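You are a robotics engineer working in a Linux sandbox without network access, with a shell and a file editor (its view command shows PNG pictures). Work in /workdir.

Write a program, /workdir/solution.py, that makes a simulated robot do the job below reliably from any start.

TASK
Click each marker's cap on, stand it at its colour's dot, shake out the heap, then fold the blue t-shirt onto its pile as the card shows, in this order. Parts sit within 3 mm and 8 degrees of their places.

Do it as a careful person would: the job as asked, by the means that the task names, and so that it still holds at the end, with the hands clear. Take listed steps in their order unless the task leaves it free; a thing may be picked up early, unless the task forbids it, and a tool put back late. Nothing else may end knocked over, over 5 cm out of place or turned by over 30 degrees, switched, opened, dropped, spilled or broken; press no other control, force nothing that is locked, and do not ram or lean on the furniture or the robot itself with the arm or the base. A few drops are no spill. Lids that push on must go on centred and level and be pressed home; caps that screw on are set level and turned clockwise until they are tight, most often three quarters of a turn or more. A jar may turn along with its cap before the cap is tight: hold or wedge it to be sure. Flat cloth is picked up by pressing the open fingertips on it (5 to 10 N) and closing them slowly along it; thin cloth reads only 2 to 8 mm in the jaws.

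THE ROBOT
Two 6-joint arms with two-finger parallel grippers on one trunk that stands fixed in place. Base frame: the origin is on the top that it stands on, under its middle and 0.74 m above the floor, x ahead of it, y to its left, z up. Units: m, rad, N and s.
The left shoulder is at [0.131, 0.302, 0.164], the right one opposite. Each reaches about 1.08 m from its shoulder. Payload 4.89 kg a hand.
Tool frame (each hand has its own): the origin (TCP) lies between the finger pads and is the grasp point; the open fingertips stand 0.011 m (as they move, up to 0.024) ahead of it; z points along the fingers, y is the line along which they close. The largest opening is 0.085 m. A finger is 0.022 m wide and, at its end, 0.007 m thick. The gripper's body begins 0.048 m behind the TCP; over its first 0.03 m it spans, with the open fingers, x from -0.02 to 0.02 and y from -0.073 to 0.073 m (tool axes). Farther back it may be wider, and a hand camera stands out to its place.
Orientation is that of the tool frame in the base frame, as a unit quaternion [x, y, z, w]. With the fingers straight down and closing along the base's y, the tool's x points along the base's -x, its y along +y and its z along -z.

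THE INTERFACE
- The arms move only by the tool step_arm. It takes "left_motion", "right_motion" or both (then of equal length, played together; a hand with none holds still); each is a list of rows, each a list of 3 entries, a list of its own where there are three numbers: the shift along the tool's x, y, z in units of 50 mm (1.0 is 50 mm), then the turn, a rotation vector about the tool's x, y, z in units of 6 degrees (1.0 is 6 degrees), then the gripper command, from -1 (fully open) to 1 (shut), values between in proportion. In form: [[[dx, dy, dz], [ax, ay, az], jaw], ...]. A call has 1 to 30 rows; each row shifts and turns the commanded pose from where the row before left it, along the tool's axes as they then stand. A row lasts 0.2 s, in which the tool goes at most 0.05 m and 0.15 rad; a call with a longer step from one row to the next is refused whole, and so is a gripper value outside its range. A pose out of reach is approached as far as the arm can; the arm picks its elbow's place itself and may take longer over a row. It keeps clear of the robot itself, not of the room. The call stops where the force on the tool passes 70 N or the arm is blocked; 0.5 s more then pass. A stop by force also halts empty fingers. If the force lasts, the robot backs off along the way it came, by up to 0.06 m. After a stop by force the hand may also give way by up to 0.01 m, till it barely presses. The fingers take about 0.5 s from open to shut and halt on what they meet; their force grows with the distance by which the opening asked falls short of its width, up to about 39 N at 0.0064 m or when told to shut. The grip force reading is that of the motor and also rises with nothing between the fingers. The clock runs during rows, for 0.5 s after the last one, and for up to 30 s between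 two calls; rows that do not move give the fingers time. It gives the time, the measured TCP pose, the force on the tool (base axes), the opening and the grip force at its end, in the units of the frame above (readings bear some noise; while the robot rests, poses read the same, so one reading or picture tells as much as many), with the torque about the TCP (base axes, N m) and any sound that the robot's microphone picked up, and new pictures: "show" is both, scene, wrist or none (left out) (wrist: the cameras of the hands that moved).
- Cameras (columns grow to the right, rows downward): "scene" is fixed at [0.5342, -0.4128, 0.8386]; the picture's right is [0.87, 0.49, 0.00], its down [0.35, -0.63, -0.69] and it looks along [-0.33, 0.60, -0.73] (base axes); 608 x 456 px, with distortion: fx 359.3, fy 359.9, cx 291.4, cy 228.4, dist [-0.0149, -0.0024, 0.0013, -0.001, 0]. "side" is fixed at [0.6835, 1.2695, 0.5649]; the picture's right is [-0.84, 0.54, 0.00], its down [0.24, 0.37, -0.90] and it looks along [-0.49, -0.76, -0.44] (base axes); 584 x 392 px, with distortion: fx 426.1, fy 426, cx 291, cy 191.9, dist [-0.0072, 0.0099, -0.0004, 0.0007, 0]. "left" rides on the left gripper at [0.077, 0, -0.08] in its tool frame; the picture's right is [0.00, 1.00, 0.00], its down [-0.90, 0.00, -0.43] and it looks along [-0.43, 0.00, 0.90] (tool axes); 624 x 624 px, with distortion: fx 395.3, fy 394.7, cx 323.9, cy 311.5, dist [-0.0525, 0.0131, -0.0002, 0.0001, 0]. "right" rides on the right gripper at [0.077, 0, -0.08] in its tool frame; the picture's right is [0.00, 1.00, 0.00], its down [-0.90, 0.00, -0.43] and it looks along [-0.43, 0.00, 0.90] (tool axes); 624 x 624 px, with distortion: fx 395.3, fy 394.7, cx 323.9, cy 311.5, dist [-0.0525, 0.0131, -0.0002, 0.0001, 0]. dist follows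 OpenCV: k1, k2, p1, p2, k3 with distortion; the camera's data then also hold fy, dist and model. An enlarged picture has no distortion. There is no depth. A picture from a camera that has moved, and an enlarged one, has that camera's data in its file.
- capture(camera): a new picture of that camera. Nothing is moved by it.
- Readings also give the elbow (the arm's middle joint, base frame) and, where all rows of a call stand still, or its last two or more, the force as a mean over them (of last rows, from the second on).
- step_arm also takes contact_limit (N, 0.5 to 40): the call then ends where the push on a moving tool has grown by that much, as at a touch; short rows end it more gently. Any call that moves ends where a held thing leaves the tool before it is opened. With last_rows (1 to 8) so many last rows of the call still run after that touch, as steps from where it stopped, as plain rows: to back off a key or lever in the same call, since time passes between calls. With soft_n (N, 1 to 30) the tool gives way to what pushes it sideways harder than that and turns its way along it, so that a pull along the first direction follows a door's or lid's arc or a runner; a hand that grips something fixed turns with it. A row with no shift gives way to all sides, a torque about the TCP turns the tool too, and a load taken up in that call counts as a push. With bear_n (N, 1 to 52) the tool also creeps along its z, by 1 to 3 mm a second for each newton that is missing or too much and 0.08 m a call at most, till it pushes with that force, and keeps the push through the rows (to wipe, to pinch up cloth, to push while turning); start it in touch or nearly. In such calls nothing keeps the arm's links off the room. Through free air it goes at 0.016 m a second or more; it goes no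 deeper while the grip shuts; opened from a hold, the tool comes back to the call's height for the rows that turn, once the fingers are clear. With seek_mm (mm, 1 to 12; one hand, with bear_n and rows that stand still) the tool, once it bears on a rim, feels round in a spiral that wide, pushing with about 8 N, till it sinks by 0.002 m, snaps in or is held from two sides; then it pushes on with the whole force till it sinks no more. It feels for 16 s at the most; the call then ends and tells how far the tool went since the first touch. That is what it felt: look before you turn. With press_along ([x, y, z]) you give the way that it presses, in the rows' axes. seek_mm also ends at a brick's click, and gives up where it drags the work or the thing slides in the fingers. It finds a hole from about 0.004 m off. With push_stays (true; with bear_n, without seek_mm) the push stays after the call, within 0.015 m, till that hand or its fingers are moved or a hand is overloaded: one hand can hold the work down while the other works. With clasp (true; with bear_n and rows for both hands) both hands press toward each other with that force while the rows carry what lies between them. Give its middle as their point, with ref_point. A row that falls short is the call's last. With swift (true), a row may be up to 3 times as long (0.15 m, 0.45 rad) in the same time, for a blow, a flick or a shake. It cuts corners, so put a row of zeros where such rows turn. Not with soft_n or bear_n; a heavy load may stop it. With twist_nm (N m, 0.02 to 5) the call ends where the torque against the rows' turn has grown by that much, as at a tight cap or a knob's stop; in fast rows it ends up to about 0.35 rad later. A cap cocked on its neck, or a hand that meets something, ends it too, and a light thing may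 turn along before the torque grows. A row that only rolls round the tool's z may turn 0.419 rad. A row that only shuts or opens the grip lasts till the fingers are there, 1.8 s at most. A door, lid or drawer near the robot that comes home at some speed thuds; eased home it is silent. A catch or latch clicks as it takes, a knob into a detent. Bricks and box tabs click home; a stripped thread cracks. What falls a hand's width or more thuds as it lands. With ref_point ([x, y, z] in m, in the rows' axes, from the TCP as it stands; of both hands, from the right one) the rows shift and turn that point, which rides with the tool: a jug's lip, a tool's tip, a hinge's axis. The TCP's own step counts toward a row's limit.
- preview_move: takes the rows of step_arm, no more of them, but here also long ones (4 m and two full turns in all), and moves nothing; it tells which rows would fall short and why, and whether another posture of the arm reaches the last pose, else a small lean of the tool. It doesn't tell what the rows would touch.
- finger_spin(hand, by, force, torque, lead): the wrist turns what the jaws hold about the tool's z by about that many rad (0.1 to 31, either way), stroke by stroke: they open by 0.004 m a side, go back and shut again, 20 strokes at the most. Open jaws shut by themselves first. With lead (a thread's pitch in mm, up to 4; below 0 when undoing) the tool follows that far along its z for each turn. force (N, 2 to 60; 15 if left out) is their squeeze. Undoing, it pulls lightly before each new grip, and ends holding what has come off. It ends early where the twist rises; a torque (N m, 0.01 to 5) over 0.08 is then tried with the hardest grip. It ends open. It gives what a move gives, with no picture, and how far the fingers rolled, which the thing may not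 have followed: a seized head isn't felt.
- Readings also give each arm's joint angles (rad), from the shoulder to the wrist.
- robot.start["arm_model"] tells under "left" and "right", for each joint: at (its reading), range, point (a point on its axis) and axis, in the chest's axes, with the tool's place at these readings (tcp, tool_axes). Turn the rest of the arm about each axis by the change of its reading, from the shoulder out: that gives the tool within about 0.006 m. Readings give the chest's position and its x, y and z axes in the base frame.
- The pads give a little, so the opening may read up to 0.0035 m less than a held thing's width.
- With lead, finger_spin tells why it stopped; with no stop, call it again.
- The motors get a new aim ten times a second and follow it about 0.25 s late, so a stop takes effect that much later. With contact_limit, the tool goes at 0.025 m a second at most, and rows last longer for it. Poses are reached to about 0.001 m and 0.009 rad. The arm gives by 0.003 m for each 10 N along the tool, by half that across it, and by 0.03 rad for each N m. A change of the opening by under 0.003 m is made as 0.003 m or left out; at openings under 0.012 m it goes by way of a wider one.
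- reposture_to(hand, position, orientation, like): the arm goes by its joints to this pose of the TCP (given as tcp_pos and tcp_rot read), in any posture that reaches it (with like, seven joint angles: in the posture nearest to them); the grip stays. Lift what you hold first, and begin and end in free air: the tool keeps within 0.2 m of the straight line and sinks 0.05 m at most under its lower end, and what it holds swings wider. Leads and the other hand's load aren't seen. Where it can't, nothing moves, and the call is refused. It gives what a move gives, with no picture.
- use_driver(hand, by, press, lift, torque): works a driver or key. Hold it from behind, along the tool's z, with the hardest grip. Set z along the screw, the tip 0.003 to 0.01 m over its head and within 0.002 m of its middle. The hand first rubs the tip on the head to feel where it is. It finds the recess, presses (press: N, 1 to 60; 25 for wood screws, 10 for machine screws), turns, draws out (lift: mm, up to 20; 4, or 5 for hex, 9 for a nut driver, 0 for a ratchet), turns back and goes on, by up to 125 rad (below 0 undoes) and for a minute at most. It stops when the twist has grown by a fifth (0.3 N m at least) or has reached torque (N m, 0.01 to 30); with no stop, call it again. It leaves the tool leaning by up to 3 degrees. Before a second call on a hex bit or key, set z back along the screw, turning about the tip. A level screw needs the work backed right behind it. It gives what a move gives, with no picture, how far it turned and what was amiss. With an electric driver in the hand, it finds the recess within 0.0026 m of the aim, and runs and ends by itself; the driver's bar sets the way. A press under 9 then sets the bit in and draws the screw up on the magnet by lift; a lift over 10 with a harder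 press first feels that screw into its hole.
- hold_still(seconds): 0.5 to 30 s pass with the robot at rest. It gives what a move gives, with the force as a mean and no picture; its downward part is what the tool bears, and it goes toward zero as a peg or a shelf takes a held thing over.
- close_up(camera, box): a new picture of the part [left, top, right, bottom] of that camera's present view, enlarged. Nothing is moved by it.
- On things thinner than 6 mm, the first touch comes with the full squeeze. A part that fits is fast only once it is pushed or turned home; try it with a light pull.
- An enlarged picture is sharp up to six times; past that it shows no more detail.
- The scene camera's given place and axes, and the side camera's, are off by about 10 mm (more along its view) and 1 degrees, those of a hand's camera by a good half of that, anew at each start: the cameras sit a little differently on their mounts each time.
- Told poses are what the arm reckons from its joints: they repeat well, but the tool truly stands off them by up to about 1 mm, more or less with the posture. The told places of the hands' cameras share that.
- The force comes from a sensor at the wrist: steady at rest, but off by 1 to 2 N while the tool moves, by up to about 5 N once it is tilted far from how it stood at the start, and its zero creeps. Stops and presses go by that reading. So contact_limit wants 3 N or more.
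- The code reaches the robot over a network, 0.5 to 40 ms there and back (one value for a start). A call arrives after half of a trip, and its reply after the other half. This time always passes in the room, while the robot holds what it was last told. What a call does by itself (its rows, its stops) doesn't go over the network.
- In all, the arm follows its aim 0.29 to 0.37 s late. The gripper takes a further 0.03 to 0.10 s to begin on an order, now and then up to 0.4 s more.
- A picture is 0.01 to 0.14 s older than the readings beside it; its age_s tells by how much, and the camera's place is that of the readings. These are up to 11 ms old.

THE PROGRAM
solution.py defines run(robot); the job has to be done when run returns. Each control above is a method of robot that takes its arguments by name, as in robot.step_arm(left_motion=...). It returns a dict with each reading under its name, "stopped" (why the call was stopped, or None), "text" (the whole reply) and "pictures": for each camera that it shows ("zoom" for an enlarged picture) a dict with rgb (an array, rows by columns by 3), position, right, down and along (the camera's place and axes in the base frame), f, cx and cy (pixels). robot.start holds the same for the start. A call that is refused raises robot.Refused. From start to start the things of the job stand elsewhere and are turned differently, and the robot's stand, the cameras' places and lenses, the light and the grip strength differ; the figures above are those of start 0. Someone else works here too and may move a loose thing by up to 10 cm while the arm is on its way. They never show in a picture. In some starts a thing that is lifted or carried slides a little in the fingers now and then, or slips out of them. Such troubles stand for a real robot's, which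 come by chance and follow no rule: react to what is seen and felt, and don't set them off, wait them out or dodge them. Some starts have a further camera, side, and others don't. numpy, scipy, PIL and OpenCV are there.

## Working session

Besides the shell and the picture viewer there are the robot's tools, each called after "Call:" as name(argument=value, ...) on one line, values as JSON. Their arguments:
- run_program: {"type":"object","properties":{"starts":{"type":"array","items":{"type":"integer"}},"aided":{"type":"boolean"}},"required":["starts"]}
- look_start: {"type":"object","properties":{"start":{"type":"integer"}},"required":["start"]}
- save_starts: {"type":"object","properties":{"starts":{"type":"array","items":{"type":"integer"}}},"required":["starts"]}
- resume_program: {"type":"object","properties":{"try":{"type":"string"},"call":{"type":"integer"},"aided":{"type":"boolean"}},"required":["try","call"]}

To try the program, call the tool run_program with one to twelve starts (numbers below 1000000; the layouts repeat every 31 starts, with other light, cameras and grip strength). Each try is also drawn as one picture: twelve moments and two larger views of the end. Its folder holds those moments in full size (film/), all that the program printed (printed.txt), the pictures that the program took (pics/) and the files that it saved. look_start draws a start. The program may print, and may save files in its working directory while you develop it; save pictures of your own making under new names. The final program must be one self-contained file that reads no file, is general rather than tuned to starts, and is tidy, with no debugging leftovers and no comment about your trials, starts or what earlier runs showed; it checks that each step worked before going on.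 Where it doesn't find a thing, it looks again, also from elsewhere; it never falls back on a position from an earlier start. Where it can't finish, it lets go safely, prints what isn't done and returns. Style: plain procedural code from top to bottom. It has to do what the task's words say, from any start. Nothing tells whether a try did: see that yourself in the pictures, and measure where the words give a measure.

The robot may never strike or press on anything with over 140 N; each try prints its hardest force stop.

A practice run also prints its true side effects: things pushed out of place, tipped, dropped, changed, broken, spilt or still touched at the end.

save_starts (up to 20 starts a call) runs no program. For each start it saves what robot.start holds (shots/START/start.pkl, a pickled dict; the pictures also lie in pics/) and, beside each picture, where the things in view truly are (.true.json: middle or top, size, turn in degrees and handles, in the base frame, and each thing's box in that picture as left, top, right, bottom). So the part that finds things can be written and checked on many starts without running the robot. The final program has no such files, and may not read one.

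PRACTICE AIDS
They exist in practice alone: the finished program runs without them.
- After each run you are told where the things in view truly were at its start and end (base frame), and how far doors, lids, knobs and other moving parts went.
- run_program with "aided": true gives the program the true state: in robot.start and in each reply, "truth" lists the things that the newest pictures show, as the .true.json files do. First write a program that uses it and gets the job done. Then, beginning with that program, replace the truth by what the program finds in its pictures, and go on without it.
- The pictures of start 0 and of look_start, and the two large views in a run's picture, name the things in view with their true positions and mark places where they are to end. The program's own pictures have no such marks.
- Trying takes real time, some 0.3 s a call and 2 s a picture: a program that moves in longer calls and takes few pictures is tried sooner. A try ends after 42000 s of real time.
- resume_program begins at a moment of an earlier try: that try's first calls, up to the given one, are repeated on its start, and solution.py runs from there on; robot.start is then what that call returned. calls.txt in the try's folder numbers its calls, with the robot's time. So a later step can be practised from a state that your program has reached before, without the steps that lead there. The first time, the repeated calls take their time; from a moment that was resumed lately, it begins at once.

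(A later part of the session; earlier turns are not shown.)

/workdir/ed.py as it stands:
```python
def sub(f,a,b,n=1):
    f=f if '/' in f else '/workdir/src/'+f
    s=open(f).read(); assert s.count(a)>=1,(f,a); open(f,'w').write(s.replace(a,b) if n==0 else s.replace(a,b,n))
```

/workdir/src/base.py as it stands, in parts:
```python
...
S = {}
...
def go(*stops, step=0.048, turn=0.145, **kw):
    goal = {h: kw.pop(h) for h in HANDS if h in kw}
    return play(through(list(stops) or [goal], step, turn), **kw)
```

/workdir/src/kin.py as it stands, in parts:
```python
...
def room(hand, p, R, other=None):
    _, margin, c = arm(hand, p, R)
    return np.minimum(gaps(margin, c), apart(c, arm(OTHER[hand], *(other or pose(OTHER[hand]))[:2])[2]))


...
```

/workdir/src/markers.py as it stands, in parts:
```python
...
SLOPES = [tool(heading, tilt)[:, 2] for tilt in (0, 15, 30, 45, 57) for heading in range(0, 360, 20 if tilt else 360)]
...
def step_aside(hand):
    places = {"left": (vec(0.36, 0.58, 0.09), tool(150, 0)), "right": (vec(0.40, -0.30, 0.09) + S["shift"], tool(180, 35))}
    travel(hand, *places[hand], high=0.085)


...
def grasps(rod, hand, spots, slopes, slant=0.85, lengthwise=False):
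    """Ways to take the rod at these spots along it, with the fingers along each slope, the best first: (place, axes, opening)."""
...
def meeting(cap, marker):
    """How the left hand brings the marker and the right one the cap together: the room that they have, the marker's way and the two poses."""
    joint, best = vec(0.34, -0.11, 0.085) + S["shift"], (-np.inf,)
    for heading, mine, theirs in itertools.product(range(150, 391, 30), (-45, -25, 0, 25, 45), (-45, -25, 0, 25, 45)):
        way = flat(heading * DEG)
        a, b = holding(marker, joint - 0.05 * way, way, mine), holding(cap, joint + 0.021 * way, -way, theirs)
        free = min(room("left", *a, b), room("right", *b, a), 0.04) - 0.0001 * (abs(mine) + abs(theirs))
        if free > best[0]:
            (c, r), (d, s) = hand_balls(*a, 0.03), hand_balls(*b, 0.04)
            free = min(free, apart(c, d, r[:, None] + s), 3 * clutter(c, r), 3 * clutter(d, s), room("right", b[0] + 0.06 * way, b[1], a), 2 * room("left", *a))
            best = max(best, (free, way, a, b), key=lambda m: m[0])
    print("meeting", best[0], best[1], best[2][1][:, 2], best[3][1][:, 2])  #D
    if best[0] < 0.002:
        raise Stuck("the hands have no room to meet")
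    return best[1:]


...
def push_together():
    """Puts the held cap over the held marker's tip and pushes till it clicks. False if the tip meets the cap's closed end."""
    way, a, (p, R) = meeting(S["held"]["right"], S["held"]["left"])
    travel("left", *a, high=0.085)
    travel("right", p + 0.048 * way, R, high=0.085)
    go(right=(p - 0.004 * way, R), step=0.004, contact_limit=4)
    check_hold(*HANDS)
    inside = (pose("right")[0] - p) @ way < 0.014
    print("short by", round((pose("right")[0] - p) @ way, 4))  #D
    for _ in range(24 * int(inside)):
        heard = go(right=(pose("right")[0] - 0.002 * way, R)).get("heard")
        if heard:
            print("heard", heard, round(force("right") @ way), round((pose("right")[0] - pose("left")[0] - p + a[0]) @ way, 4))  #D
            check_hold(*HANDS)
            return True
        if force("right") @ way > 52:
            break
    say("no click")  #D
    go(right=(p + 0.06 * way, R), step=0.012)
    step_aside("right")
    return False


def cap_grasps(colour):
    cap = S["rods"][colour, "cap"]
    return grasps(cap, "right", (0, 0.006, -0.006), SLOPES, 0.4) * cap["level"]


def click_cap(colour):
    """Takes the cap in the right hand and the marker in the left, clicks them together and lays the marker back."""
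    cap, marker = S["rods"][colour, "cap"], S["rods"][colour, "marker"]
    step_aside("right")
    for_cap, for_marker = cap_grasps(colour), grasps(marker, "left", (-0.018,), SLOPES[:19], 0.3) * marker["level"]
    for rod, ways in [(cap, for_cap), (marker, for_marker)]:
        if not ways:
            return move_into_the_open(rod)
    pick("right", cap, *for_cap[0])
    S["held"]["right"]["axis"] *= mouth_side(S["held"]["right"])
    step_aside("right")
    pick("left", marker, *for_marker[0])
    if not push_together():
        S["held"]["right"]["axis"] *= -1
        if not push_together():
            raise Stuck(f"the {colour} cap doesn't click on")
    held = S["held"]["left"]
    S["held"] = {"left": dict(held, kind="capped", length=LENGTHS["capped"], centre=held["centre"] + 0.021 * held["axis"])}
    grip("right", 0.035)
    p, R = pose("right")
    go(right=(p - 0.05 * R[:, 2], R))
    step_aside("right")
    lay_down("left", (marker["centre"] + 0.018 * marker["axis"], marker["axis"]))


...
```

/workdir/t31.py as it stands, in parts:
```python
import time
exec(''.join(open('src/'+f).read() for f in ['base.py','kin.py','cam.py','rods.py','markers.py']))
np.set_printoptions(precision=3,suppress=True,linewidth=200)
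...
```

```bash
cd /workdir && python - <<'E'
from ed import sub
sub('markers.py','''room("right", b[0] + 0.06 * way, b[1], a), 2 * room("left", *a))''','''2 * room("left", *a),
                       *(room("right", b[0] + back, b[1], a) for back in (0.06 * way, -0.04 * b[1][:, 2])))''')
sub('markers.py','''    go(right=(p - 0.05 * R[:, 2], R))''','''    go(right=(p - 0.04 * R[:, 2], R))''')
sub('markers.py','''    cap, marker = S["rods"][colour, "cap"], S["rods"][colour, "marker"]
    step_aside("right")
    for_cap, for_marker = cap_grasps(colour), grasps(marker, "left", (-0.018,), SLOPES[:19], 0.3) * marker["level"]
''','''    step_aside("right")
    for_cap, cap, marker = cap_grasps(colour), S["rods"].pop((colour, "cap")), S["rods"][colour, "marker"]
    for_marker = grasps(marker, "left", (-0.018,), SLOPES[:19], 0.3) * marker["level"]
    S["rods"][colour, "cap"] = cap
''')
E
./mk.sh base.py kin.py cam.py dbg.py rods.py markers.py cloth.py m1.py
export OMP_NUM_THREADS=1
(timeout 280 python -u drym.py 14 > tmp/d1.txt 2>&1 & timeout 280 python -u drym.py 29  > tmp/d2.txt 2>&1; wait); cat tmp/d1.txt tmp/d2.txt | grep -E "^!!|STUCK|CRASH|drag |meeting 0.00|meeting -" | grep -v "0.13, 0.[01]" | cut -c1-150 | uniq | head -70
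```

```text
!! start 14
!! time 333.5 18
!! start 29
drag ('purple', 'cap') 0.04876435806668532 [-0.    -0.766 -0.643] [-1.  0.  0.] [ 0.993  0.119 -0.   ]
!! time 384.3 27
```

Call:
run_program(starts=[8,25,21,5,9,3,14,15,16,28,29,23], aided=true)

```text
start 8: the program ran to its end; ended at 536 s after 298 calls; force stops 0; side effects: none; picture: runs/071_start8/film.png
truly, at the start (base frame, m): red marker middle [0.34, -0.021, 0.017], turned 104.0 degrees; yellow marker middle [0.45, -0.021, 0.017], turned 104.0 degrees; green marker middle [0.285, -0.021, 0.017], turned 104.0 degrees; purple marker middle [0.395, -0.021, 0.017], turned 104.0 degrees; red marker cap middle [0.195, -0.006, 0.019], turned 179.0 degrees; yellow marker cap middle [0.107, 0.014, 0.019], turned -2.0 degrees; green marker cap middle [0.231, -0.048, 0.019], turned 180.0 degrees; purple marker cap middle [0.062, -0.045, 0.01], turned 178.0 degrees; blue t-shirt middle [-0.023, 1.049, -0.005], its own corners (two of the hem, then the upper outer ends) [[-0.032, 0.969, -0.038], [-0.046, 1.046, -0.039], [0.077, 1.06, -0.039], [-0.099, 0.993, -0.037]], the middle of its top edge [0.035, 1.139, -0.038], 17% lying open; folded blue t-shirt middle [0.35, 0.181, 0.04], turned 91.0 degrees; folded blue t-shirt middle [0.342, 0.176, 0.019], turned 89.0 degrees; class board middle [0.285, 0.098, 0.011], turned 90.0 degrees; marker block middle [0.127, 0.208, 0.029], turned 90.0 degrees
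truly, at the end (base frame, m): red marker middle [0.119, 0.147, 0.083], turned -30.0 degrees; yellow marker middle [0.119, 0.187, 0.083], turned -29.0 degrees; green marker middle [0.119, 0.228, 0.083], turned -29.0 degrees; purple marker middle [0.118, 0.267, 0.083], turned 2.0 degrees; red marker cap middle [0.119, 0.147, 0.138], turned -135.0 degrees; yellow marker cap middle [0.119, 0.187, 0.138], turned 50.0 degrees; green marker cap middle [0.119, 0.228, 0.138], turned 61.0 degrees; purple marker cap middle [0.118, 0.267, 0.138], turned 76.0 degrees; blue t-shirt middle [-0.023, 1.049, -0.005], its own corners (two of the hem, then the upper outer ends) [[-0.032, 0.969, -0.038], [-0.046, 1.046, -0.039], [0.077, 1.06, -0.039], [-0.099, 0.993, -0.037]], the middle of its top edge [0.035, 1.139, -0.038], 17% lying open; folded blue t-shirt middle [0.35, 0.181, 0.04], turned 91.0 degrees; folded blue t-shirt middle [0.342, 0.176, 0.019], turned 89.0 degrees; marker block middle [0.127, 0.207, 0.029], turned 90.0 degrees; class board middle [0.285, 0.098, 0.011], turned 90.0 degrees

start 25: the program ran to its end; ended at 640 s after 356 calls; force stops 0; side effects: none; picture: runs/071_start25/film.png
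truly, at the start (base frame, m): red marker middle [0.34, -0.221, 0.017], turned 104.0 degrees; yellow marker middle [0.45, -0.221, 0.017], turned 104.0 degrees; green marker middle [0.285, -0.221, 0.017], turned 104.0 degrees; purple marker middle [0.395, -0.221, 0.017], turned 104.0 degrees; red marker cap middle [0.175, -0.143, 0.019], turned -168.0 degrees; yellow marker cap middle [0.111, -0.16, 0.019], turned 159.0 degrees; green marker cap middle [0.244, -0.24, 0.019], turned -137.0 degrees; purple marker cap middle [0.155, -0.34, 0.009], turned -123.0 degrees; blue t-shirt middle [0.058, 0.838, -0.005], its own corners (two of the hem, then the upper outer ends) [[0.047, 0.758, -0.038], [0.035, 0.835, -0.039], [0.157, 0.846, -0.039], [-0.02, 0.783, -0.037]], the middle of its top edge [0.117, 0.925, -0.038], 18% lying open; folded blue t-shirt middle [0.35, -0.019, 0.04], turned 91.0 degrees; folded blue t-shirt middle [0.342, -0.024, 0.019], turned 89.0 degrees; class board middle [0.285, -0.102, 0.011], turned 90.0 degrees; marker block middle [0.127, 0.008, 0.029], turned 90.0 degrees
truly, at the end (base frame, m): red marker middle [0.118, -0.052, 0.083], turned -29.0 degrees; yellow marker middle [0.118, -0.01, 0.083], turned -30.0 degrees; green marker middle [0.117, 0.028, 0.083], turned -58.0 degrees; purple marker middle [0.395, -0.221, 0.017], turned 108.0 degrees; red marker cap middle [0.118, -0.052, 0.138], turned -105.0 degrees; yellow marker cap middle [0.118, -0.01, 0.138], turned -104.0 degrees; green marker cap middle [0.117, 0.028, 0.138], turned 42.0 degrees; purple marker cap middle [0.13, -0.367, 0.009], turned 50.0 degrees; blue t-shirt middle [0.058, 0.838, -0.005], its own corners (two of the hem, then the upper outer ends) [[0.047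, 0.758, -0.038], [0.035, 0.835, -0.039], [0.157, 0.846, -0.039], [-0.02, 0.783, -0.037]], the middle of its top edge [0.117, 0.925, -0.038], 18% lying open; folded blue t-shirt middle [0.35, -0.018, 0.04], turned 90.0 degrees; marker block middle [0.126, 0.008, 0.029], turned 90.0 degrees; folded blue t-shirt middle [0.341, -0.022, 0.019], turned 88.0 degrees; class board middle [0.285, -0.102, 0.011], turned 90.0 degrees; rag middle [0.099, 1.064, -0.015], its own corners [[0.035, 1.041, -0.032], [0.099, 0.982, -0.021], [0.046, 1.025, 0.019], [0.112, 1.176, -0.039]], 21% lying open

start 21: the program ran to its end; ended at 1343 s after 679 calls; force stops 0; side effects: none; picture: runs/071_start21/film.png
truly, at the start (base frame, m): red marker middle [0.34, -0.221, 0.017], turned 105.0 degrees; yellow marker middle [0.45, -0.221, 0.017], turned 105.0 degrees; green marker middle [0.285, -0.221, 0.017], turned 105.0 degrees; purple marker middle [0.395, -0.221, 0.017], turned 105.0 degrees; red marker cap middle [0.192, -0.212, 0.019], turned 143.0 degrees; yellow marker cap middle [0.101, -0.113, 0.019], turned 103.0 degrees; green marker cap middle [0.193, -0.274, 0.019], turned 59.0 degrees; purple marker cap middle [0.079, -0.29, 0.017], turned -152.0 degrees; blue t-shirt middle [0.068, 0.851, -0.005], its own corners (two of the hem, then the upper outer ends) [[0.064, 0.77, -0.038], [0.045, 0.846, -0.039], [0.166, 0.868, -0.039], [-0.005, 0.79, -0.037]], the middle of its top edge [0.119, 0.944, -0.038], 17% lying open; folded blue t-shirt middle [0.35, -0.019, 0.04], turned 91.0 degrees; folded blue t-shirt middle [0.342, -0.024, 0.019], turned 89.0 degrees; class board middle [0.285, -0.102, 0.011], turned 90.0 degrees; marker block middle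 [0.127, 0.008, 0.029], turned 90.0 degrees
truly, at the end (base frame, m): red marker middle [0.19, -0.155, 0.017], turned 136.0 degrees; yellow marker middle [0.451, -0.225, 0.018], turned -76.0 degrees; green marker middle [0.292, -0.221, 0.018], turned -86.0 degrees; purple marker middle [0.396, -0.224, 0.018], turned -90.0 degrees; red marker cap middle [0.341, -0.171, 0.019], turned 180.0 degrees; yellow marker cap middle [0.451, -0.169, 0.018], turned 0.0 degrees; green marker cap middle [0.287, -0.166, 0.019], turned -175.0 degrees; purple marker cap middle [0.396, -0.168, 0.019], turned 179.0 degrees; blue t-shirt middle [0.068, 0.851, -0.005], its own corners (two of the hem, then the upper outer ends) [[0.064, 0.77, -0.038], [0.045, 0.846, -0.039], [0.166, 0.868, -0.039], [-0.005, 0.79, -0.037]], the middle of its top edge [0.119, 0.944, -0.038], 17% lying open; folded blue t-shirt middle [0.349, -0.016, 0.04], turned 89.0 degrees; marker block middle [0.127, 0.008, 0.029], turned 90.0 degrees; folded blue t-shirt middle [0.341, -0.022, 0.019], turned 88.0 degrees; class board middle [0.285, -0.102, 0.011], turned 90.0 degrees; rag middle [0.099, 1.064, -0.015], its own corners [[0.035, 1.041, -0.032], [0.099, 0.982, -0.021], [0.046, 1.025, 0.019], [0.112, 1.176, -0.039]], 21% lying open

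start 5: the program ran to its end; ended at 536 s after 289 calls; force stops 0; side effects: none; picture: runs/071_start5/film.png
truly, at the start (base frame, m): red marker middle [0.34, -0.121, 0.017], turned 104.0 degrees; yellow marker middle [0.45, -0.121, 0.017], turned 104.0 degrees; green marker middle [0.285, -0.121, 0.017], turned 104.0 degrees; purple marker middle [0.395, -0.121, 0.017], turned 104.0 degrees; red marker cap middle [0.214, -0.112, 0.019], turned -177.0 degrees; yellow marker cap middle [0.1, -0.055, 0.019], turned -49.0 degrees; green marker cap middle [0.235, -0.148, 0.019], turned 159.0 degrees; purple marker cap middle [0.121, -0.235, 0.01], turned -63.0 degrees; blue t-shirt middle [-0.022, 0.94, -0.005], its own corners (two of the hem, then the upper outer ends) [[-0.03, 0.86, -0.038], [-0.044, 0.937, -0.039], [0.078, 0.951, -0.039], [-0.098, 0.884, -0.037]], the middle of its top edge [0.036, 1.03, -0.038], 17% lying open; folded blue t-shirt middle [0.35, 0.081, 0.04], turned 91.0 degrees; folded blue t-shirt middle [0.342, 0.076, 0.019], turned 89.0 degrees; class board middle [0.285, -0.002, 0.011], turned 90.0 degrees; marker block middle [0.127, 0.108, 0.029], turned 90.0 degrees
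truly, at the end (base frame, m): red marker middle [0.119, 0.049, 0.083], turned -29.0 degrees; yellow marker middle [0.119, 0.088, 0.083], turned -29.0 degrees; green marker middle [0.119, 0.128, 0.083], turned -30.0 degrees; purple marker middle [0.119, 0.167, 0.083], turned 0.0 degrees; red marker cap middle [0.119, 0.048, 0.138], turned 75.0 degrees; yellow marker cap middle [0.119, 0.088, 0.138], turned 75.0 degrees; green marker cap middle [0.119, 0.128, 0.138], turned 59.0 degrees; purple marker cap middle [0.119, 0.167, 0.138], turned 108.0 degrees; blue t-shirt middle [-0.022, 0.94, -0.005], its own corners (two of the hem, then the upper outer ends) [[-0.03, 0.86, -0.038], [-0.044, 0.937, -0.039], [0.078, 0.951, -0.039], [-0.098, 0.884, -0.037]], the middle of its top edge [0.036, 1.03, -0.038], 17% lying open; folded blue t-shirt middle [0.35, 0.081, 0.04], turned 91.0 degrees; folded blue t-shirt middle [0.342, 0.076, 0.019], turned 89.0 degrees; marker block middle [0.127, 0.108, 0.029], turned 90.0 degrees; class board middle [0.285, -0.002, 0.011], turned 90.0 degrees

start 9: the program ran to its end; ended at 541 s after 293 calls; force stops 0; side effects: none; picture: runs/071_start9/film.png
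truly, at the start (base frame, m): red marker middle [0.34, -0.021, 0.017], turned 104.0 degrees; yellow marker middle [0.45, -0.021, 0.017], turned 104.0 degrees; green marker middle [0.285, -0.021, 0.017], turned 104.0 degrees; purple marker middle [0.395, -0.021, 0.017], turned 104.0 degrees; red marker cap middle [0.183, -0.016, 0.018], turned -169.0 degrees; yellow marker cap middle [0.026, 0.076, 0.01], turned -1.0 degrees; green marker cap middle [0.237, -0.048, 0.018], turned 147.0 degrees; purple marker cap middle [0.092, -0.055, 0.018], turned 51.0 degrees; blue t-shirt middle [-0.003, 1.051, -0.005], its own corners (two of the hem, then the upper outer ends) [[-0.005, 0.971, -0.038], [-0.026, 1.046, -0.039], [0.095, 1.071, -0.039], [-0.074, 0.989, -0.037]], the middle of its top edge [0.046, 1.146, -0.038], 17% lying open; folded blue t-shirt middle [0.35, 0.181, 0.04], turned 91.0 degrees; folded blue t-shirt middle [0.342, 0.176, 0.019], turned 89.0 degrees; class board middle [0.285, 0.098, 0.011], turned 90.0 degrees; marker block middle [0.127, 0.208, 0.029], turned 90.0 degrees
truly, at the end (base frame, m): red marker middle [0.12, 0.149, 0.083], turned -25.0 degrees; yellow marker middle [0.12, 0.19, 0.083], turned -35.0 degrees; green marker middle [0.12, 0.23, 0.083], turned -27.0 degrees; purple marker middle [0.121, 0.269, 0.083], turned 1.0 degrees; red marker cap middle [0.12, 0.149, 0.138], turned 75.0 degrees; yellow marker cap middle [0.12, 0.19, 0.138], turned -134.0 degrees; green marker cap middle [0.12, 0.23, 0.138], turned -107.0 degrees; purple marker cap middle [0.121, 0.269, 0.138], turned 104.0 degrees; blue t-shirt middle [-0.003, 1.051, -0.005], its own corners (two of the hem, then the upper outer ends) [[-0.005, 0.971, -0.038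], [-0.026, 1.046, -0.039], [0.095, 1.071, -0.039], [-0.074, 0.989, -0.037]], the middle of its top edge [0.046, 1.146, -0.038], 17% lying open; folded blue t-shirt middle [0.35, 0.181, 0.04], turned 91.0 degrees; folded blue t-shirt middle [0.342, 0.176, 0.019], turned 89.0 degrees; marker block middle [0.128, 0.209, 0.029], turned 90.0 degrees; class board middle [0.285, 0.098, 0.011], turned 90.0 degrees

start 3: the program ran to its end; ended at 756 s after 423 calls; force stops 0; side effects: none; picture: runs/071_start3/film.png
truly, at the start (base frame, m): red marker middle [0.39, -0.071, 0.017], turned 105.0 degrees; yellow marker middle [0.5, -0.071, 0.017], turned 105.0 degrees; green marker middle [0.335, -0.071, 0.017], turned 105.0 degrees; purple marker middle [0.445, -0.071, 0.017], turned 105.0 degrees; red marker cap middle [0.29, -0.063, 0.019], turned -131.0 degrees; yellow marker cap middle [0.179, 0.037, 0.019], turned 109.0 degrees; green marker cap middle [0.26, -0.102, 0.03], turned -90.0 degrees; purple marker cap middle [0.242, -0.14, 0.019], turned -8.0 degrees; blue t-shirt middle [0.071, 1.006, -0.005], its own corners (two of the hem, then the upper outer ends) [[0.058, 0.926, -0.038], [0.048, 1.004, -0.039], [0.171, 1.011, -0.039], [-0.008, 0.954, -0.037]], the middle of its top edge [0.133, 1.092, -0.038], 17% lying open; folded blue t-shirt middle [0.4, 0.131, 0.04], turned 91.0 degrees; folded blue t-shirt middle [0.392, 0.126, 0.019], turned 89.0 degrees; class board middle [0.335, 0.048, 0.011], turned 90.0 degrees; marker block middle [0.177, 0.158, 0.029], turned 90.0 degrees
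truly, at the end (base frame, m): red marker middle [0.168, 0.101, 0.083], turned -31.0 degrees; yellow marker middle [0.169, 0.14, 0.083], turned -18.0 degrees; green marker middle [0.169, 0.18, 0.083], turned -2.0 degrees; purple marker middle [0.17, 0.221, 0.083], turned 22.0 degrees; red marker cap middle [0.168, 0.101, 0.138], turned -121.0 degrees; yellow marker cap middle [0.169, 0.14, 0.138], turned -128.0 degrees; green marker cap middle [0.169, 0.18, 0.138], turned -106.0 degrees; purple marker cap middle [0.17, 0.221, 0.138], turned 33.0 degrees; blue t-shirt middle [0.071, 1.006, -0.005], its own corners (two of the hem, then the upper outer ends) [[0.058, 0.926, -0.038], [0.048, 1.004, -0.039], [0.171, 1.011, -0.039], [-0.008, 0.954, -0.037]], the middle of its top edge [0.133, 1.092, -0.038], 17% lying open; folded blue t-shirt middle [0.4, 0.131, 0.04], turned 91.0 degrees; folded blue t-shirt middle [0.392, 0.126, 0.019], turned 89.0 degrees; marker block middle [0.178, 0.16, 0.029], turned 89.0 degrees; class board middle [0.335, 0.048, 0.011], turned 90.0 degrees

start 14: the program ran to its end; ended at 449 s after 250 calls; force stops 0; side effects: none; picture: runs/071_start14/film.png
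truly, at the start (base frame, m): red marker middle [0.34, -0.221, 0.017], turned 105.0 degrees; yellow marker middle [0.45, -0.221, 0.017], turned 105.0 degrees; green marker middle [0.285, -0.221, 0.017], turned 105.0 degrees; purple marker middle [0.395, -0.221, 0.017], turned 105.0 degrees; red marker cap middle [0.21, -0.182, 0.03], turned -90.0 degrees; yellow marker cap middle [0.149, -0.137, 0.019], turned 156.0 degrees; green marker cap middle [0.192, -0.266, 0.019], turned 11.0 degrees; purple marker cap middle [0.176, -0.231, 0.019], turned -56.0 degrees; blue t-shirt middle [-0.017, 0.86, -0.005], its own corners (two of the hem, then the upper outer ends) [[-0.024, 0.78, -0.038], [-0.04, 0.857, -0.039], [0.082, 0.873, -0.039], [-0.092, 0.803, -0.037]], the middle of its top edge [0.039, 0.95, -0.038], 17% lying open; folded blue t-shirt middle [0.35, -0.019, 0.04], turned 91.0 degrees; folded blue t-shirt middle [0.342, -0.024, 0.019], turned 89.0 degrees; class board middle [0.285, -0.102, 0.011], turned 90.0 degrees; marker block middle [0.127, 0.008, 0.029], turned 90.0 degrees
truly, at the end (base frame, m): red marker middle [0.119, -0.052, 0.083], turned -30.0 degrees; yellow marker middle [0.119, -0.012, 0.083], turned -30.0 degrees; green marker middle [0.12, 0.029, 0.083], turned -30.0 degrees; purple marker middle [0.12, 0.067, 0.083], turned 1.0 degrees; red marker cap middle [0.119, -0.052, 0.138], turned 4.0 degrees; yellow marker cap middle [0.119, -0.012, 0.138], turned 75.0 degrees; green marker cap middle [0.12, 0.029, 0.138], turned 51.0 degrees; purple marker cap middle [0.12, 0.067, 0.138], turned -89.0 degrees; blue t-shirt middle [-0.017, 0.86, -0.005], its own corners (two of the hem, then the upper outer ends) [[-0.024, 0.78, -0.038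], [-0.04, 0.857, -0.039], [0.082, 0.873, -0.039], [-0.092, 0.803, -0.037]], the middle of its top edge [0.039, 0.95, -0.038], 17% lying open; folded blue t-shirt middle [0.35, -0.019, 0.04], turned 91.0 degrees; folded blue t-shirt middle [0.342, -0.024, 0.019], turned 89.0 degrees; marker block middle [0.127, 0.008, 0.029], turned 90.0 degrees; class board middle [0.285, -0.102, 0.011], turned 90.0 degrees; rag middle [0.099, 1.064, -0.015], its own corners [[0.035, 1.041, -0.032], [0.098, 0.982, -0.021], [0.045, 1.025, 0.019], [0.112, 1.176, -0.039]], 21% lying open

start 15: the program ran to its end; ended at 904 s after 453 calls; force stops 0; side effects: none; picture: runs/071_start15/film.png
truly, at the start (base frame, m): red marker middle [0.34, -0.121, 0.017], turned 104.0 degrees; yellow marker middle [0.45, -0.121, 0.017], turned 104.0 degrees; green marker middle [0.285, -0.121, 0.017], turned 104.0 degrees; purple marker middle [0.395, -0.121, 0.017], turned 104.0 degrees; red marker cap middle [0.228, -0.109, 0.018], turned 91.0 degrees; yellow marker cap middle [0.054, -0.105, 0.009], turned 58.0 degrees; green marker cap middle [0.216, -0.193, 0.019], turned 85.0 degrees; purple marker cap middle [0.121, -0.236, 0.01], turned -61.0 degrees; blue t-shirt middle [0.066, 0.956, -0.005], its own corners (two of the hem, then the upper outer ends) [[0.063, 0.875, -0.038], [0.043, 0.951, -0.039], [0.164, 0.974, -0.039], [-0.006, 0.894, -0.037]], the middle of its top edge [0.117, 1.049, -0.038], 17% lying open; folded blue t-shirt middle [0.35, 0.081, 0.04], turned 91.0 degrees; folded blue t-shirt middle [0.342, 0.076, 0.019], turned 89.0 degrees; class board middle [0.285, -0.002, 0.011], turned 90.0 degrees; marker block middle [0.127, 0.108,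 0.029], turned 90.0 degrees
truly, at the end (base frame, m): red marker middle [0.12, 0.049, 0.083], turned -31.0 degrees; yellow marker middle [0.119, 0.089, 0.083], turned -30.0 degrees; green marker middle [0.119, 0.129, 0.083], turned -29.0 degrees; purple marker middle [0.118, 0.168, 0.083], turned 3.0 degrees; red marker cap middle [0.12, 0.049, 0.138], turned 45.0 degrees; yellow marker cap middle [0.119, 0.089, 0.138], turned -118.0 degrees; green marker cap middle [0.119, 0.129, 0.138], turned 59.0 degrees; purple marker cap middle [0.118, 0.168, 0.138], turned 15.0 degrees; blue t-shirt middle [0.066, 0.956, -0.005], its own corners (two of the hem, then the upper outer ends) [[0.063, 0.875, -0.038], [0.043, 0.951, -0.039], [0.164, 0.974, -0.039], [-0.006, 0.894, -0.037]], the middle of its top edge [0.117, 1.049, -0.038], 17% lying open; folded blue t-shirt middle [0.35, 0.081, 0.04], turned 91.0 degrees; folded blue t-shirt middle [0.342, 0.076, 0.019], turned 89.0 degrees; marker block middle [0.127, 0.108, 0.029], turned 90.0 degrees; class board middle [0.285, -0.002, 0.011], turned 90.0 degrees

start 16: the program ran to its end; ended at 500 s after 277 calls; force stops 0; side effects: none; picture: runs/071_start16/film.png
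truly, at the start (base frame, m): red marker middle [0.34, -0.121, 0.017], turned 104.0 degrees; yellow marker middle [0.45, -0.121, 0.017], turned 104.0 degrees; green marker middle [0.285, -0.121, 0.017], turned 104.0 degrees; purple marker middle [0.395, -0.121, 0.017], turned 104.0 degrees; red marker cap middle [0.179, -0.07, 0.019], turned 14.0 degrees; yellow marker cap middle [0.14, -0.082, 0.03], turned -90.0 degrees; green marker cap middle [0.229, -0.127, 0.019], turned 28.0 degrees; purple marker cap middle [0.123, -0.235, 0.01], turned -69.0 degrees; blue t-shirt middle [-0.013, 0.93, -0.005], its own corners (two of the hem, then the upper outer ends) [[-0.016, 0.849, -0.038], [-0.036, 0.925, -0.039], [0.085, 0.948, -0.039], [-0.085, 0.868, -0.037]], the middle of its top edge [0.037, 1.023, -0.038], 17% lying open; folded blue t-shirt middle [0.35, 0.081, 0.04], turned 91.0 degrees; folded blue t-shirt middle [0.342, 0.076, 0.019], turned 89.0 degrees; class board middle [0.285, -0.002, 0.011], turned 90.0 degrees; marker block middle [0.127, 0.108, 0.029], turned 90.0 degrees
truly, at the end (base frame, m): red marker middle [0.119, 0.047, 0.083], turned -30.0 degrees; yellow marker middle [0.119, 0.088, 0.083], turned -29.0 degrees; green marker middle [0.119, 0.129, 0.083], turned -30.0 degrees; purple marker middle [0.119, 0.168, 0.083], turned 0.0 degrees; red marker cap middle [0.119, 0.047, 0.138], turned 46.0 degrees; yellow marker cap middle [0.119, 0.088, 0.138], turned 2.0 degrees; green marker cap middle [0.119, 0.129, 0.138], turned 60.0 degrees; purple marker cap middle [0.119, 0.168, 0.138], turned 24.0 degrees; blue t-shirt middle [-0.013, 0.93, -0.005], its own corners (two of the hem, then the upper outer ends) [[-0.016, 0.849, -0.038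], [-0.036, 0.925, -0.039], [0.085, 0.948, -0.039], [-0.085, 0.868, -0.037]], the middle of its top edge [0.037, 1.023, -0.038], 17% lying open; folded blue t-shirt middle [0.35, 0.081, 0.04], turned 91.0 degrees; folded blue t-shirt middle [0.342, 0.076, 0.019], turned 89.0 degrees; marker block middle [0.127, 0.108, 0.029], turned 90.0 degrees; class board middle [0.285, -0.002, 0.011], turned 90.0 degrees

start 28: the program ran to its end; ended at 671 s after 361 calls; force stops 0; side effects: none; picture: runs/071_start28/film.png
truly, at the start (base frame, m): red marker middle [0.34, -0.121, 0.017], turned 105.0 degrees; yellow marker middle [0.45, -0.121, 0.017], turned 105.0 degrees; green marker middle [0.285, -0.121, 0.017], turned 105.0 degrees; purple marker middle [0.395, -0.121, 0.017], turned 105.0 degrees; red marker cap middle [0.202, -0.114, 0.019], turned 61.0 degrees; yellow marker cap middle [0.131, 0.001, 0.019], turned 107.0 degrees; green marker cap middle [0.163, -0.19, 0.019], turned 76.0 degrees; purple marker cap middle [0.078, -0.131, 0.016], turned -174.0 degrees; blue t-shirt middle [-0.019, 0.942, -0.005], its own corners (two of the hem, then the upper outer ends) [[-0.03, 0.862, -0.038], [-0.042, 0.939, -0.039], [0.081, 0.95, -0.039], [-0.097, 0.887, -0.037]], the middle of its top edge [0.04, 1.029, -0.038], 17% lying open; folded blue t-shirt middle [0.35, 0.081, 0.04], turned 91.0 degrees; folded blue t-shirt middle [0.342, 0.076, 0.019], turned 89.0 degrees; class board middle [0.285, -0.002, 0.011], turned 90.0 degrees; marker block middle [0.127, 0.108, 0.029], turned 90.0 degrees
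truly, at the end (base frame, m): red marker middle [0.119, 0.05, 0.083], turned -30.0 degrees; yellow marker middle [0.119, 0.088, 0.083], turned -30.0 degrees; green marker middle [0.118, 0.128, 0.083], turned -1.0 degrees; purple marker middle [0.119, 0.168, 0.083], turned 15.0 degrees; red marker cap middle [0.119, 0.05, 0.138], turned 60.0 degrees; yellow marker cap middle [0.119, 0.088, 0.138], turned 106.0 degrees; green marker cap middle [0.118, 0.128, 0.138], turned 134.0 degrees; purple marker cap middle [0.119, 0.168, 0.138], turned 0.0 degrees; blue t-shirt middle [-0.019, 0.942, -0.005], its own corners (two of the hem, then the upper outer ends) [[-0.03, 0.862, -0.038], [-0.042, 0.939, -0.039], [0.081, 0.95, -0.039], [-0.097, 0.887, -0.037]], the middle of its top edge [0.04, 1.029, -0.038], 17% lying open; folded blue t-shirt middle [0.351, 0.081, 0.04], turned 91.0 degrees; folded blue t-shirt middle [0.342, 0.076, 0.019], turned 89.0 degrees; marker block middle [0.127, 0.108, 0.029], turned 90.0 degrees; class board middle [0.285, -0.002, 0.011], turned 90.0 degrees

start 29: the program ran to its end; ended at 590 s after 331 calls; force stops 0; side effects: none; picture: runs/071_start29/film.png
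truly, at the start (base frame, m): red marker middle [0.34, -0.171, 0.017], turned 105.0 degrees; yellow marker middle [0.45, -0.171, 0.017], turned 105.0 degrees; green marker middle [0.285, -0.171, 0.017], turned 105.0 degrees; purple marker middle [0.395, -0.171, 0.017], turned 105.0 degrees; red marker cap middle [0.21, -0.132, 0.03], turned -90.0 degrees; yellow marker cap middle [0.147, -0.161, 0.019], turned -10.0 degrees; green marker cap middle [0.245, -0.192, 0.019], turned -134.0 degrees; purple marker cap middle [0.167, -0.244, 0.019], turned 10.0 degrees; blue t-shirt middle [0.07, 0.912, -0.005], its own corners (two of the hem, then the upper outer ends) [[0.069, 0.832, -0.038], [0.048, 0.907, -0.039], [0.168, 0.933, -0.039], [0.0, 0.849, -0.037]], the middle of its top edge [0.119, 1.007, -0.038], 17% lying open; folded blue t-shirt middle [0.35, 0.031, 0.04], turned 91.0 degrees; folded blue t-shirt middle [0.342, 0.026, 0.019], turned 89.0 degrees; class board middle [0.285, -0.052, 0.011], turned 90.0 degrees; marker block middle [0.127, 0.058, 0.029], turned 90.0 degrees
truly, at the end (base frame, m): red marker middle [0.118, 0.0, 0.083], turned -29.0 degrees; yellow marker middle [0.118, 0.04, 0.083], turned -28.0 degrees; green marker middle [0.117, 0.079, 0.083], turned 1.0 degrees; purple marker middle [0.118, 0.119, 0.083], turned 31.0 degrees; red marker cap middle [0.118, 0.0, 0.138], turned -157.0 degrees; yellow marker cap middle [0.118, 0.04, 0.138], turned -105.0 degrees; green marker cap middle [0.117, 0.079, 0.138], turned 90.0 degrees; purple marker cap middle [0.118, 0.119, 0.138], turned -135.0 degrees; blue t-shirt middle [0.07, 0.912, -0.005], its own corners (two of the hem, then the upper outer ends) [[0.069, 0.832, -0.038],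 [0.048, 0.907, -0.039], [0.168, 0.933, -0.039], [0.0, 0.849, -0.037]], the middle of its top edge [0.119, 1.007, -0.038], 17% lying open; folded blue t-shirt middle [0.35, 0.031, 0.04], turned 91.0 degrees; folded blue t-shirt middle [0.342, 0.026, 0.019], turned 89.0 degrees; marker block middle [0.126, 0.059, 0.029], turned 90.0 degrees; class board middle [0.285, -0.052, 0.011], turned 90.0 degrees; rag middle [0.099, 1.114, -0.015], its own corners [[0.035, 1.091, -0.032], [0.098, 1.032, -0.021], [0.045, 1.075, 0.019], [0.112, 1.226, -0.039]], 21% lying open

start 23: the program ran to its end; ended at 735 s after 385 calls; force stops 0; side effects: none; picture: runs/071_start23/film.png
truly, at the start (base frame, m): red marker middle [0.34, -0.021, 0.017], turned 105.0 degrees; yellow marker middle [0.45, -0.021, 0.017], turned 105.0 degrees; green marker middle [0.285, -0.021, 0.017], turned 105.0 degrees; purple marker middle [0.395, -0.021, 0.017], turned 105.0 degrees; red marker cap middle [0.206, -0.005, 0.019], turned -121.0 degrees; yellow marker cap middle [0.112, 0.04, 0.019], turned -88.0 degrees; green marker cap middle [0.139, -0.09, 0.019], turned 165.0 degrees; purple marker cap middle [0.093, -0.131, 0.009], turned -88.0 degrees; blue t-shirt middle [0.017, 1.054, -0.005], its own corners (two of the hem, then the upper outer ends) [[0.004, 0.974, -0.038], [-0.006, 1.052, -0.039], [0.117, 1.059, -0.039], [-0.062, 1.002, -0.037]], the middle of its top edge [0.079, 1.14, -0.038], 17% lying open; folded blue t-shirt middle [0.35, 0.181, 0.04], turned 91.0 degrees; folded blue t-shirt middle [0.342, 0.176, 0.019], turned 89.0 degrees; class board middle [0.285, 0.098, 0.011], turned 90.0 degrees; marker block middle [0.127, 0.208, 0.029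], turned 90.0 degrees
truly, at the end (base frame, m): red marker middle [0.119, 0.146, 0.083], turned -31.0 degrees; yellow marker middle [0.119, 0.186, 0.083], turned -30.0 degrees; green marker middle [0.119, 0.227, 0.083], turned -32.0 degrees; purple marker middle [0.119, 0.266, 0.083], turned 51.0 degrees; red marker cap middle [0.119, 0.146, 0.138], turned 60.0 degrees; yellow marker cap middle [0.119, 0.186, 0.138], turned 134.0 degrees; green marker cap middle [0.119, 0.227, 0.138], turned 15.0 degrees; purple marker cap middle [0.119, 0.266, 0.138], turned 77.0 degrees; blue t-shirt middle [0.017, 1.054, -0.005], its own corners (two of the hem, then the upper outer ends) [[0.004, 0.974, -0.038], [-0.006, 1.052, -0.039], [0.117, 1.059, -0.039], [-0.062, 1.002, -0.037]], the middle of its top edge [0.079, 1.14, -0.038], 17% lying open; folded blue t-shirt middle [0.348, 0.188, 0.04], turned 82.0 degrees; folded blue t-shirt middle [0.341, 0.178, 0.019], turned 88.0 degrees; marker block middle [0.127, 0.206, 0.029], turned 90.0 degrees; class board middle [0.285, 0.098, 0.011], turned 90.0 degrees
```

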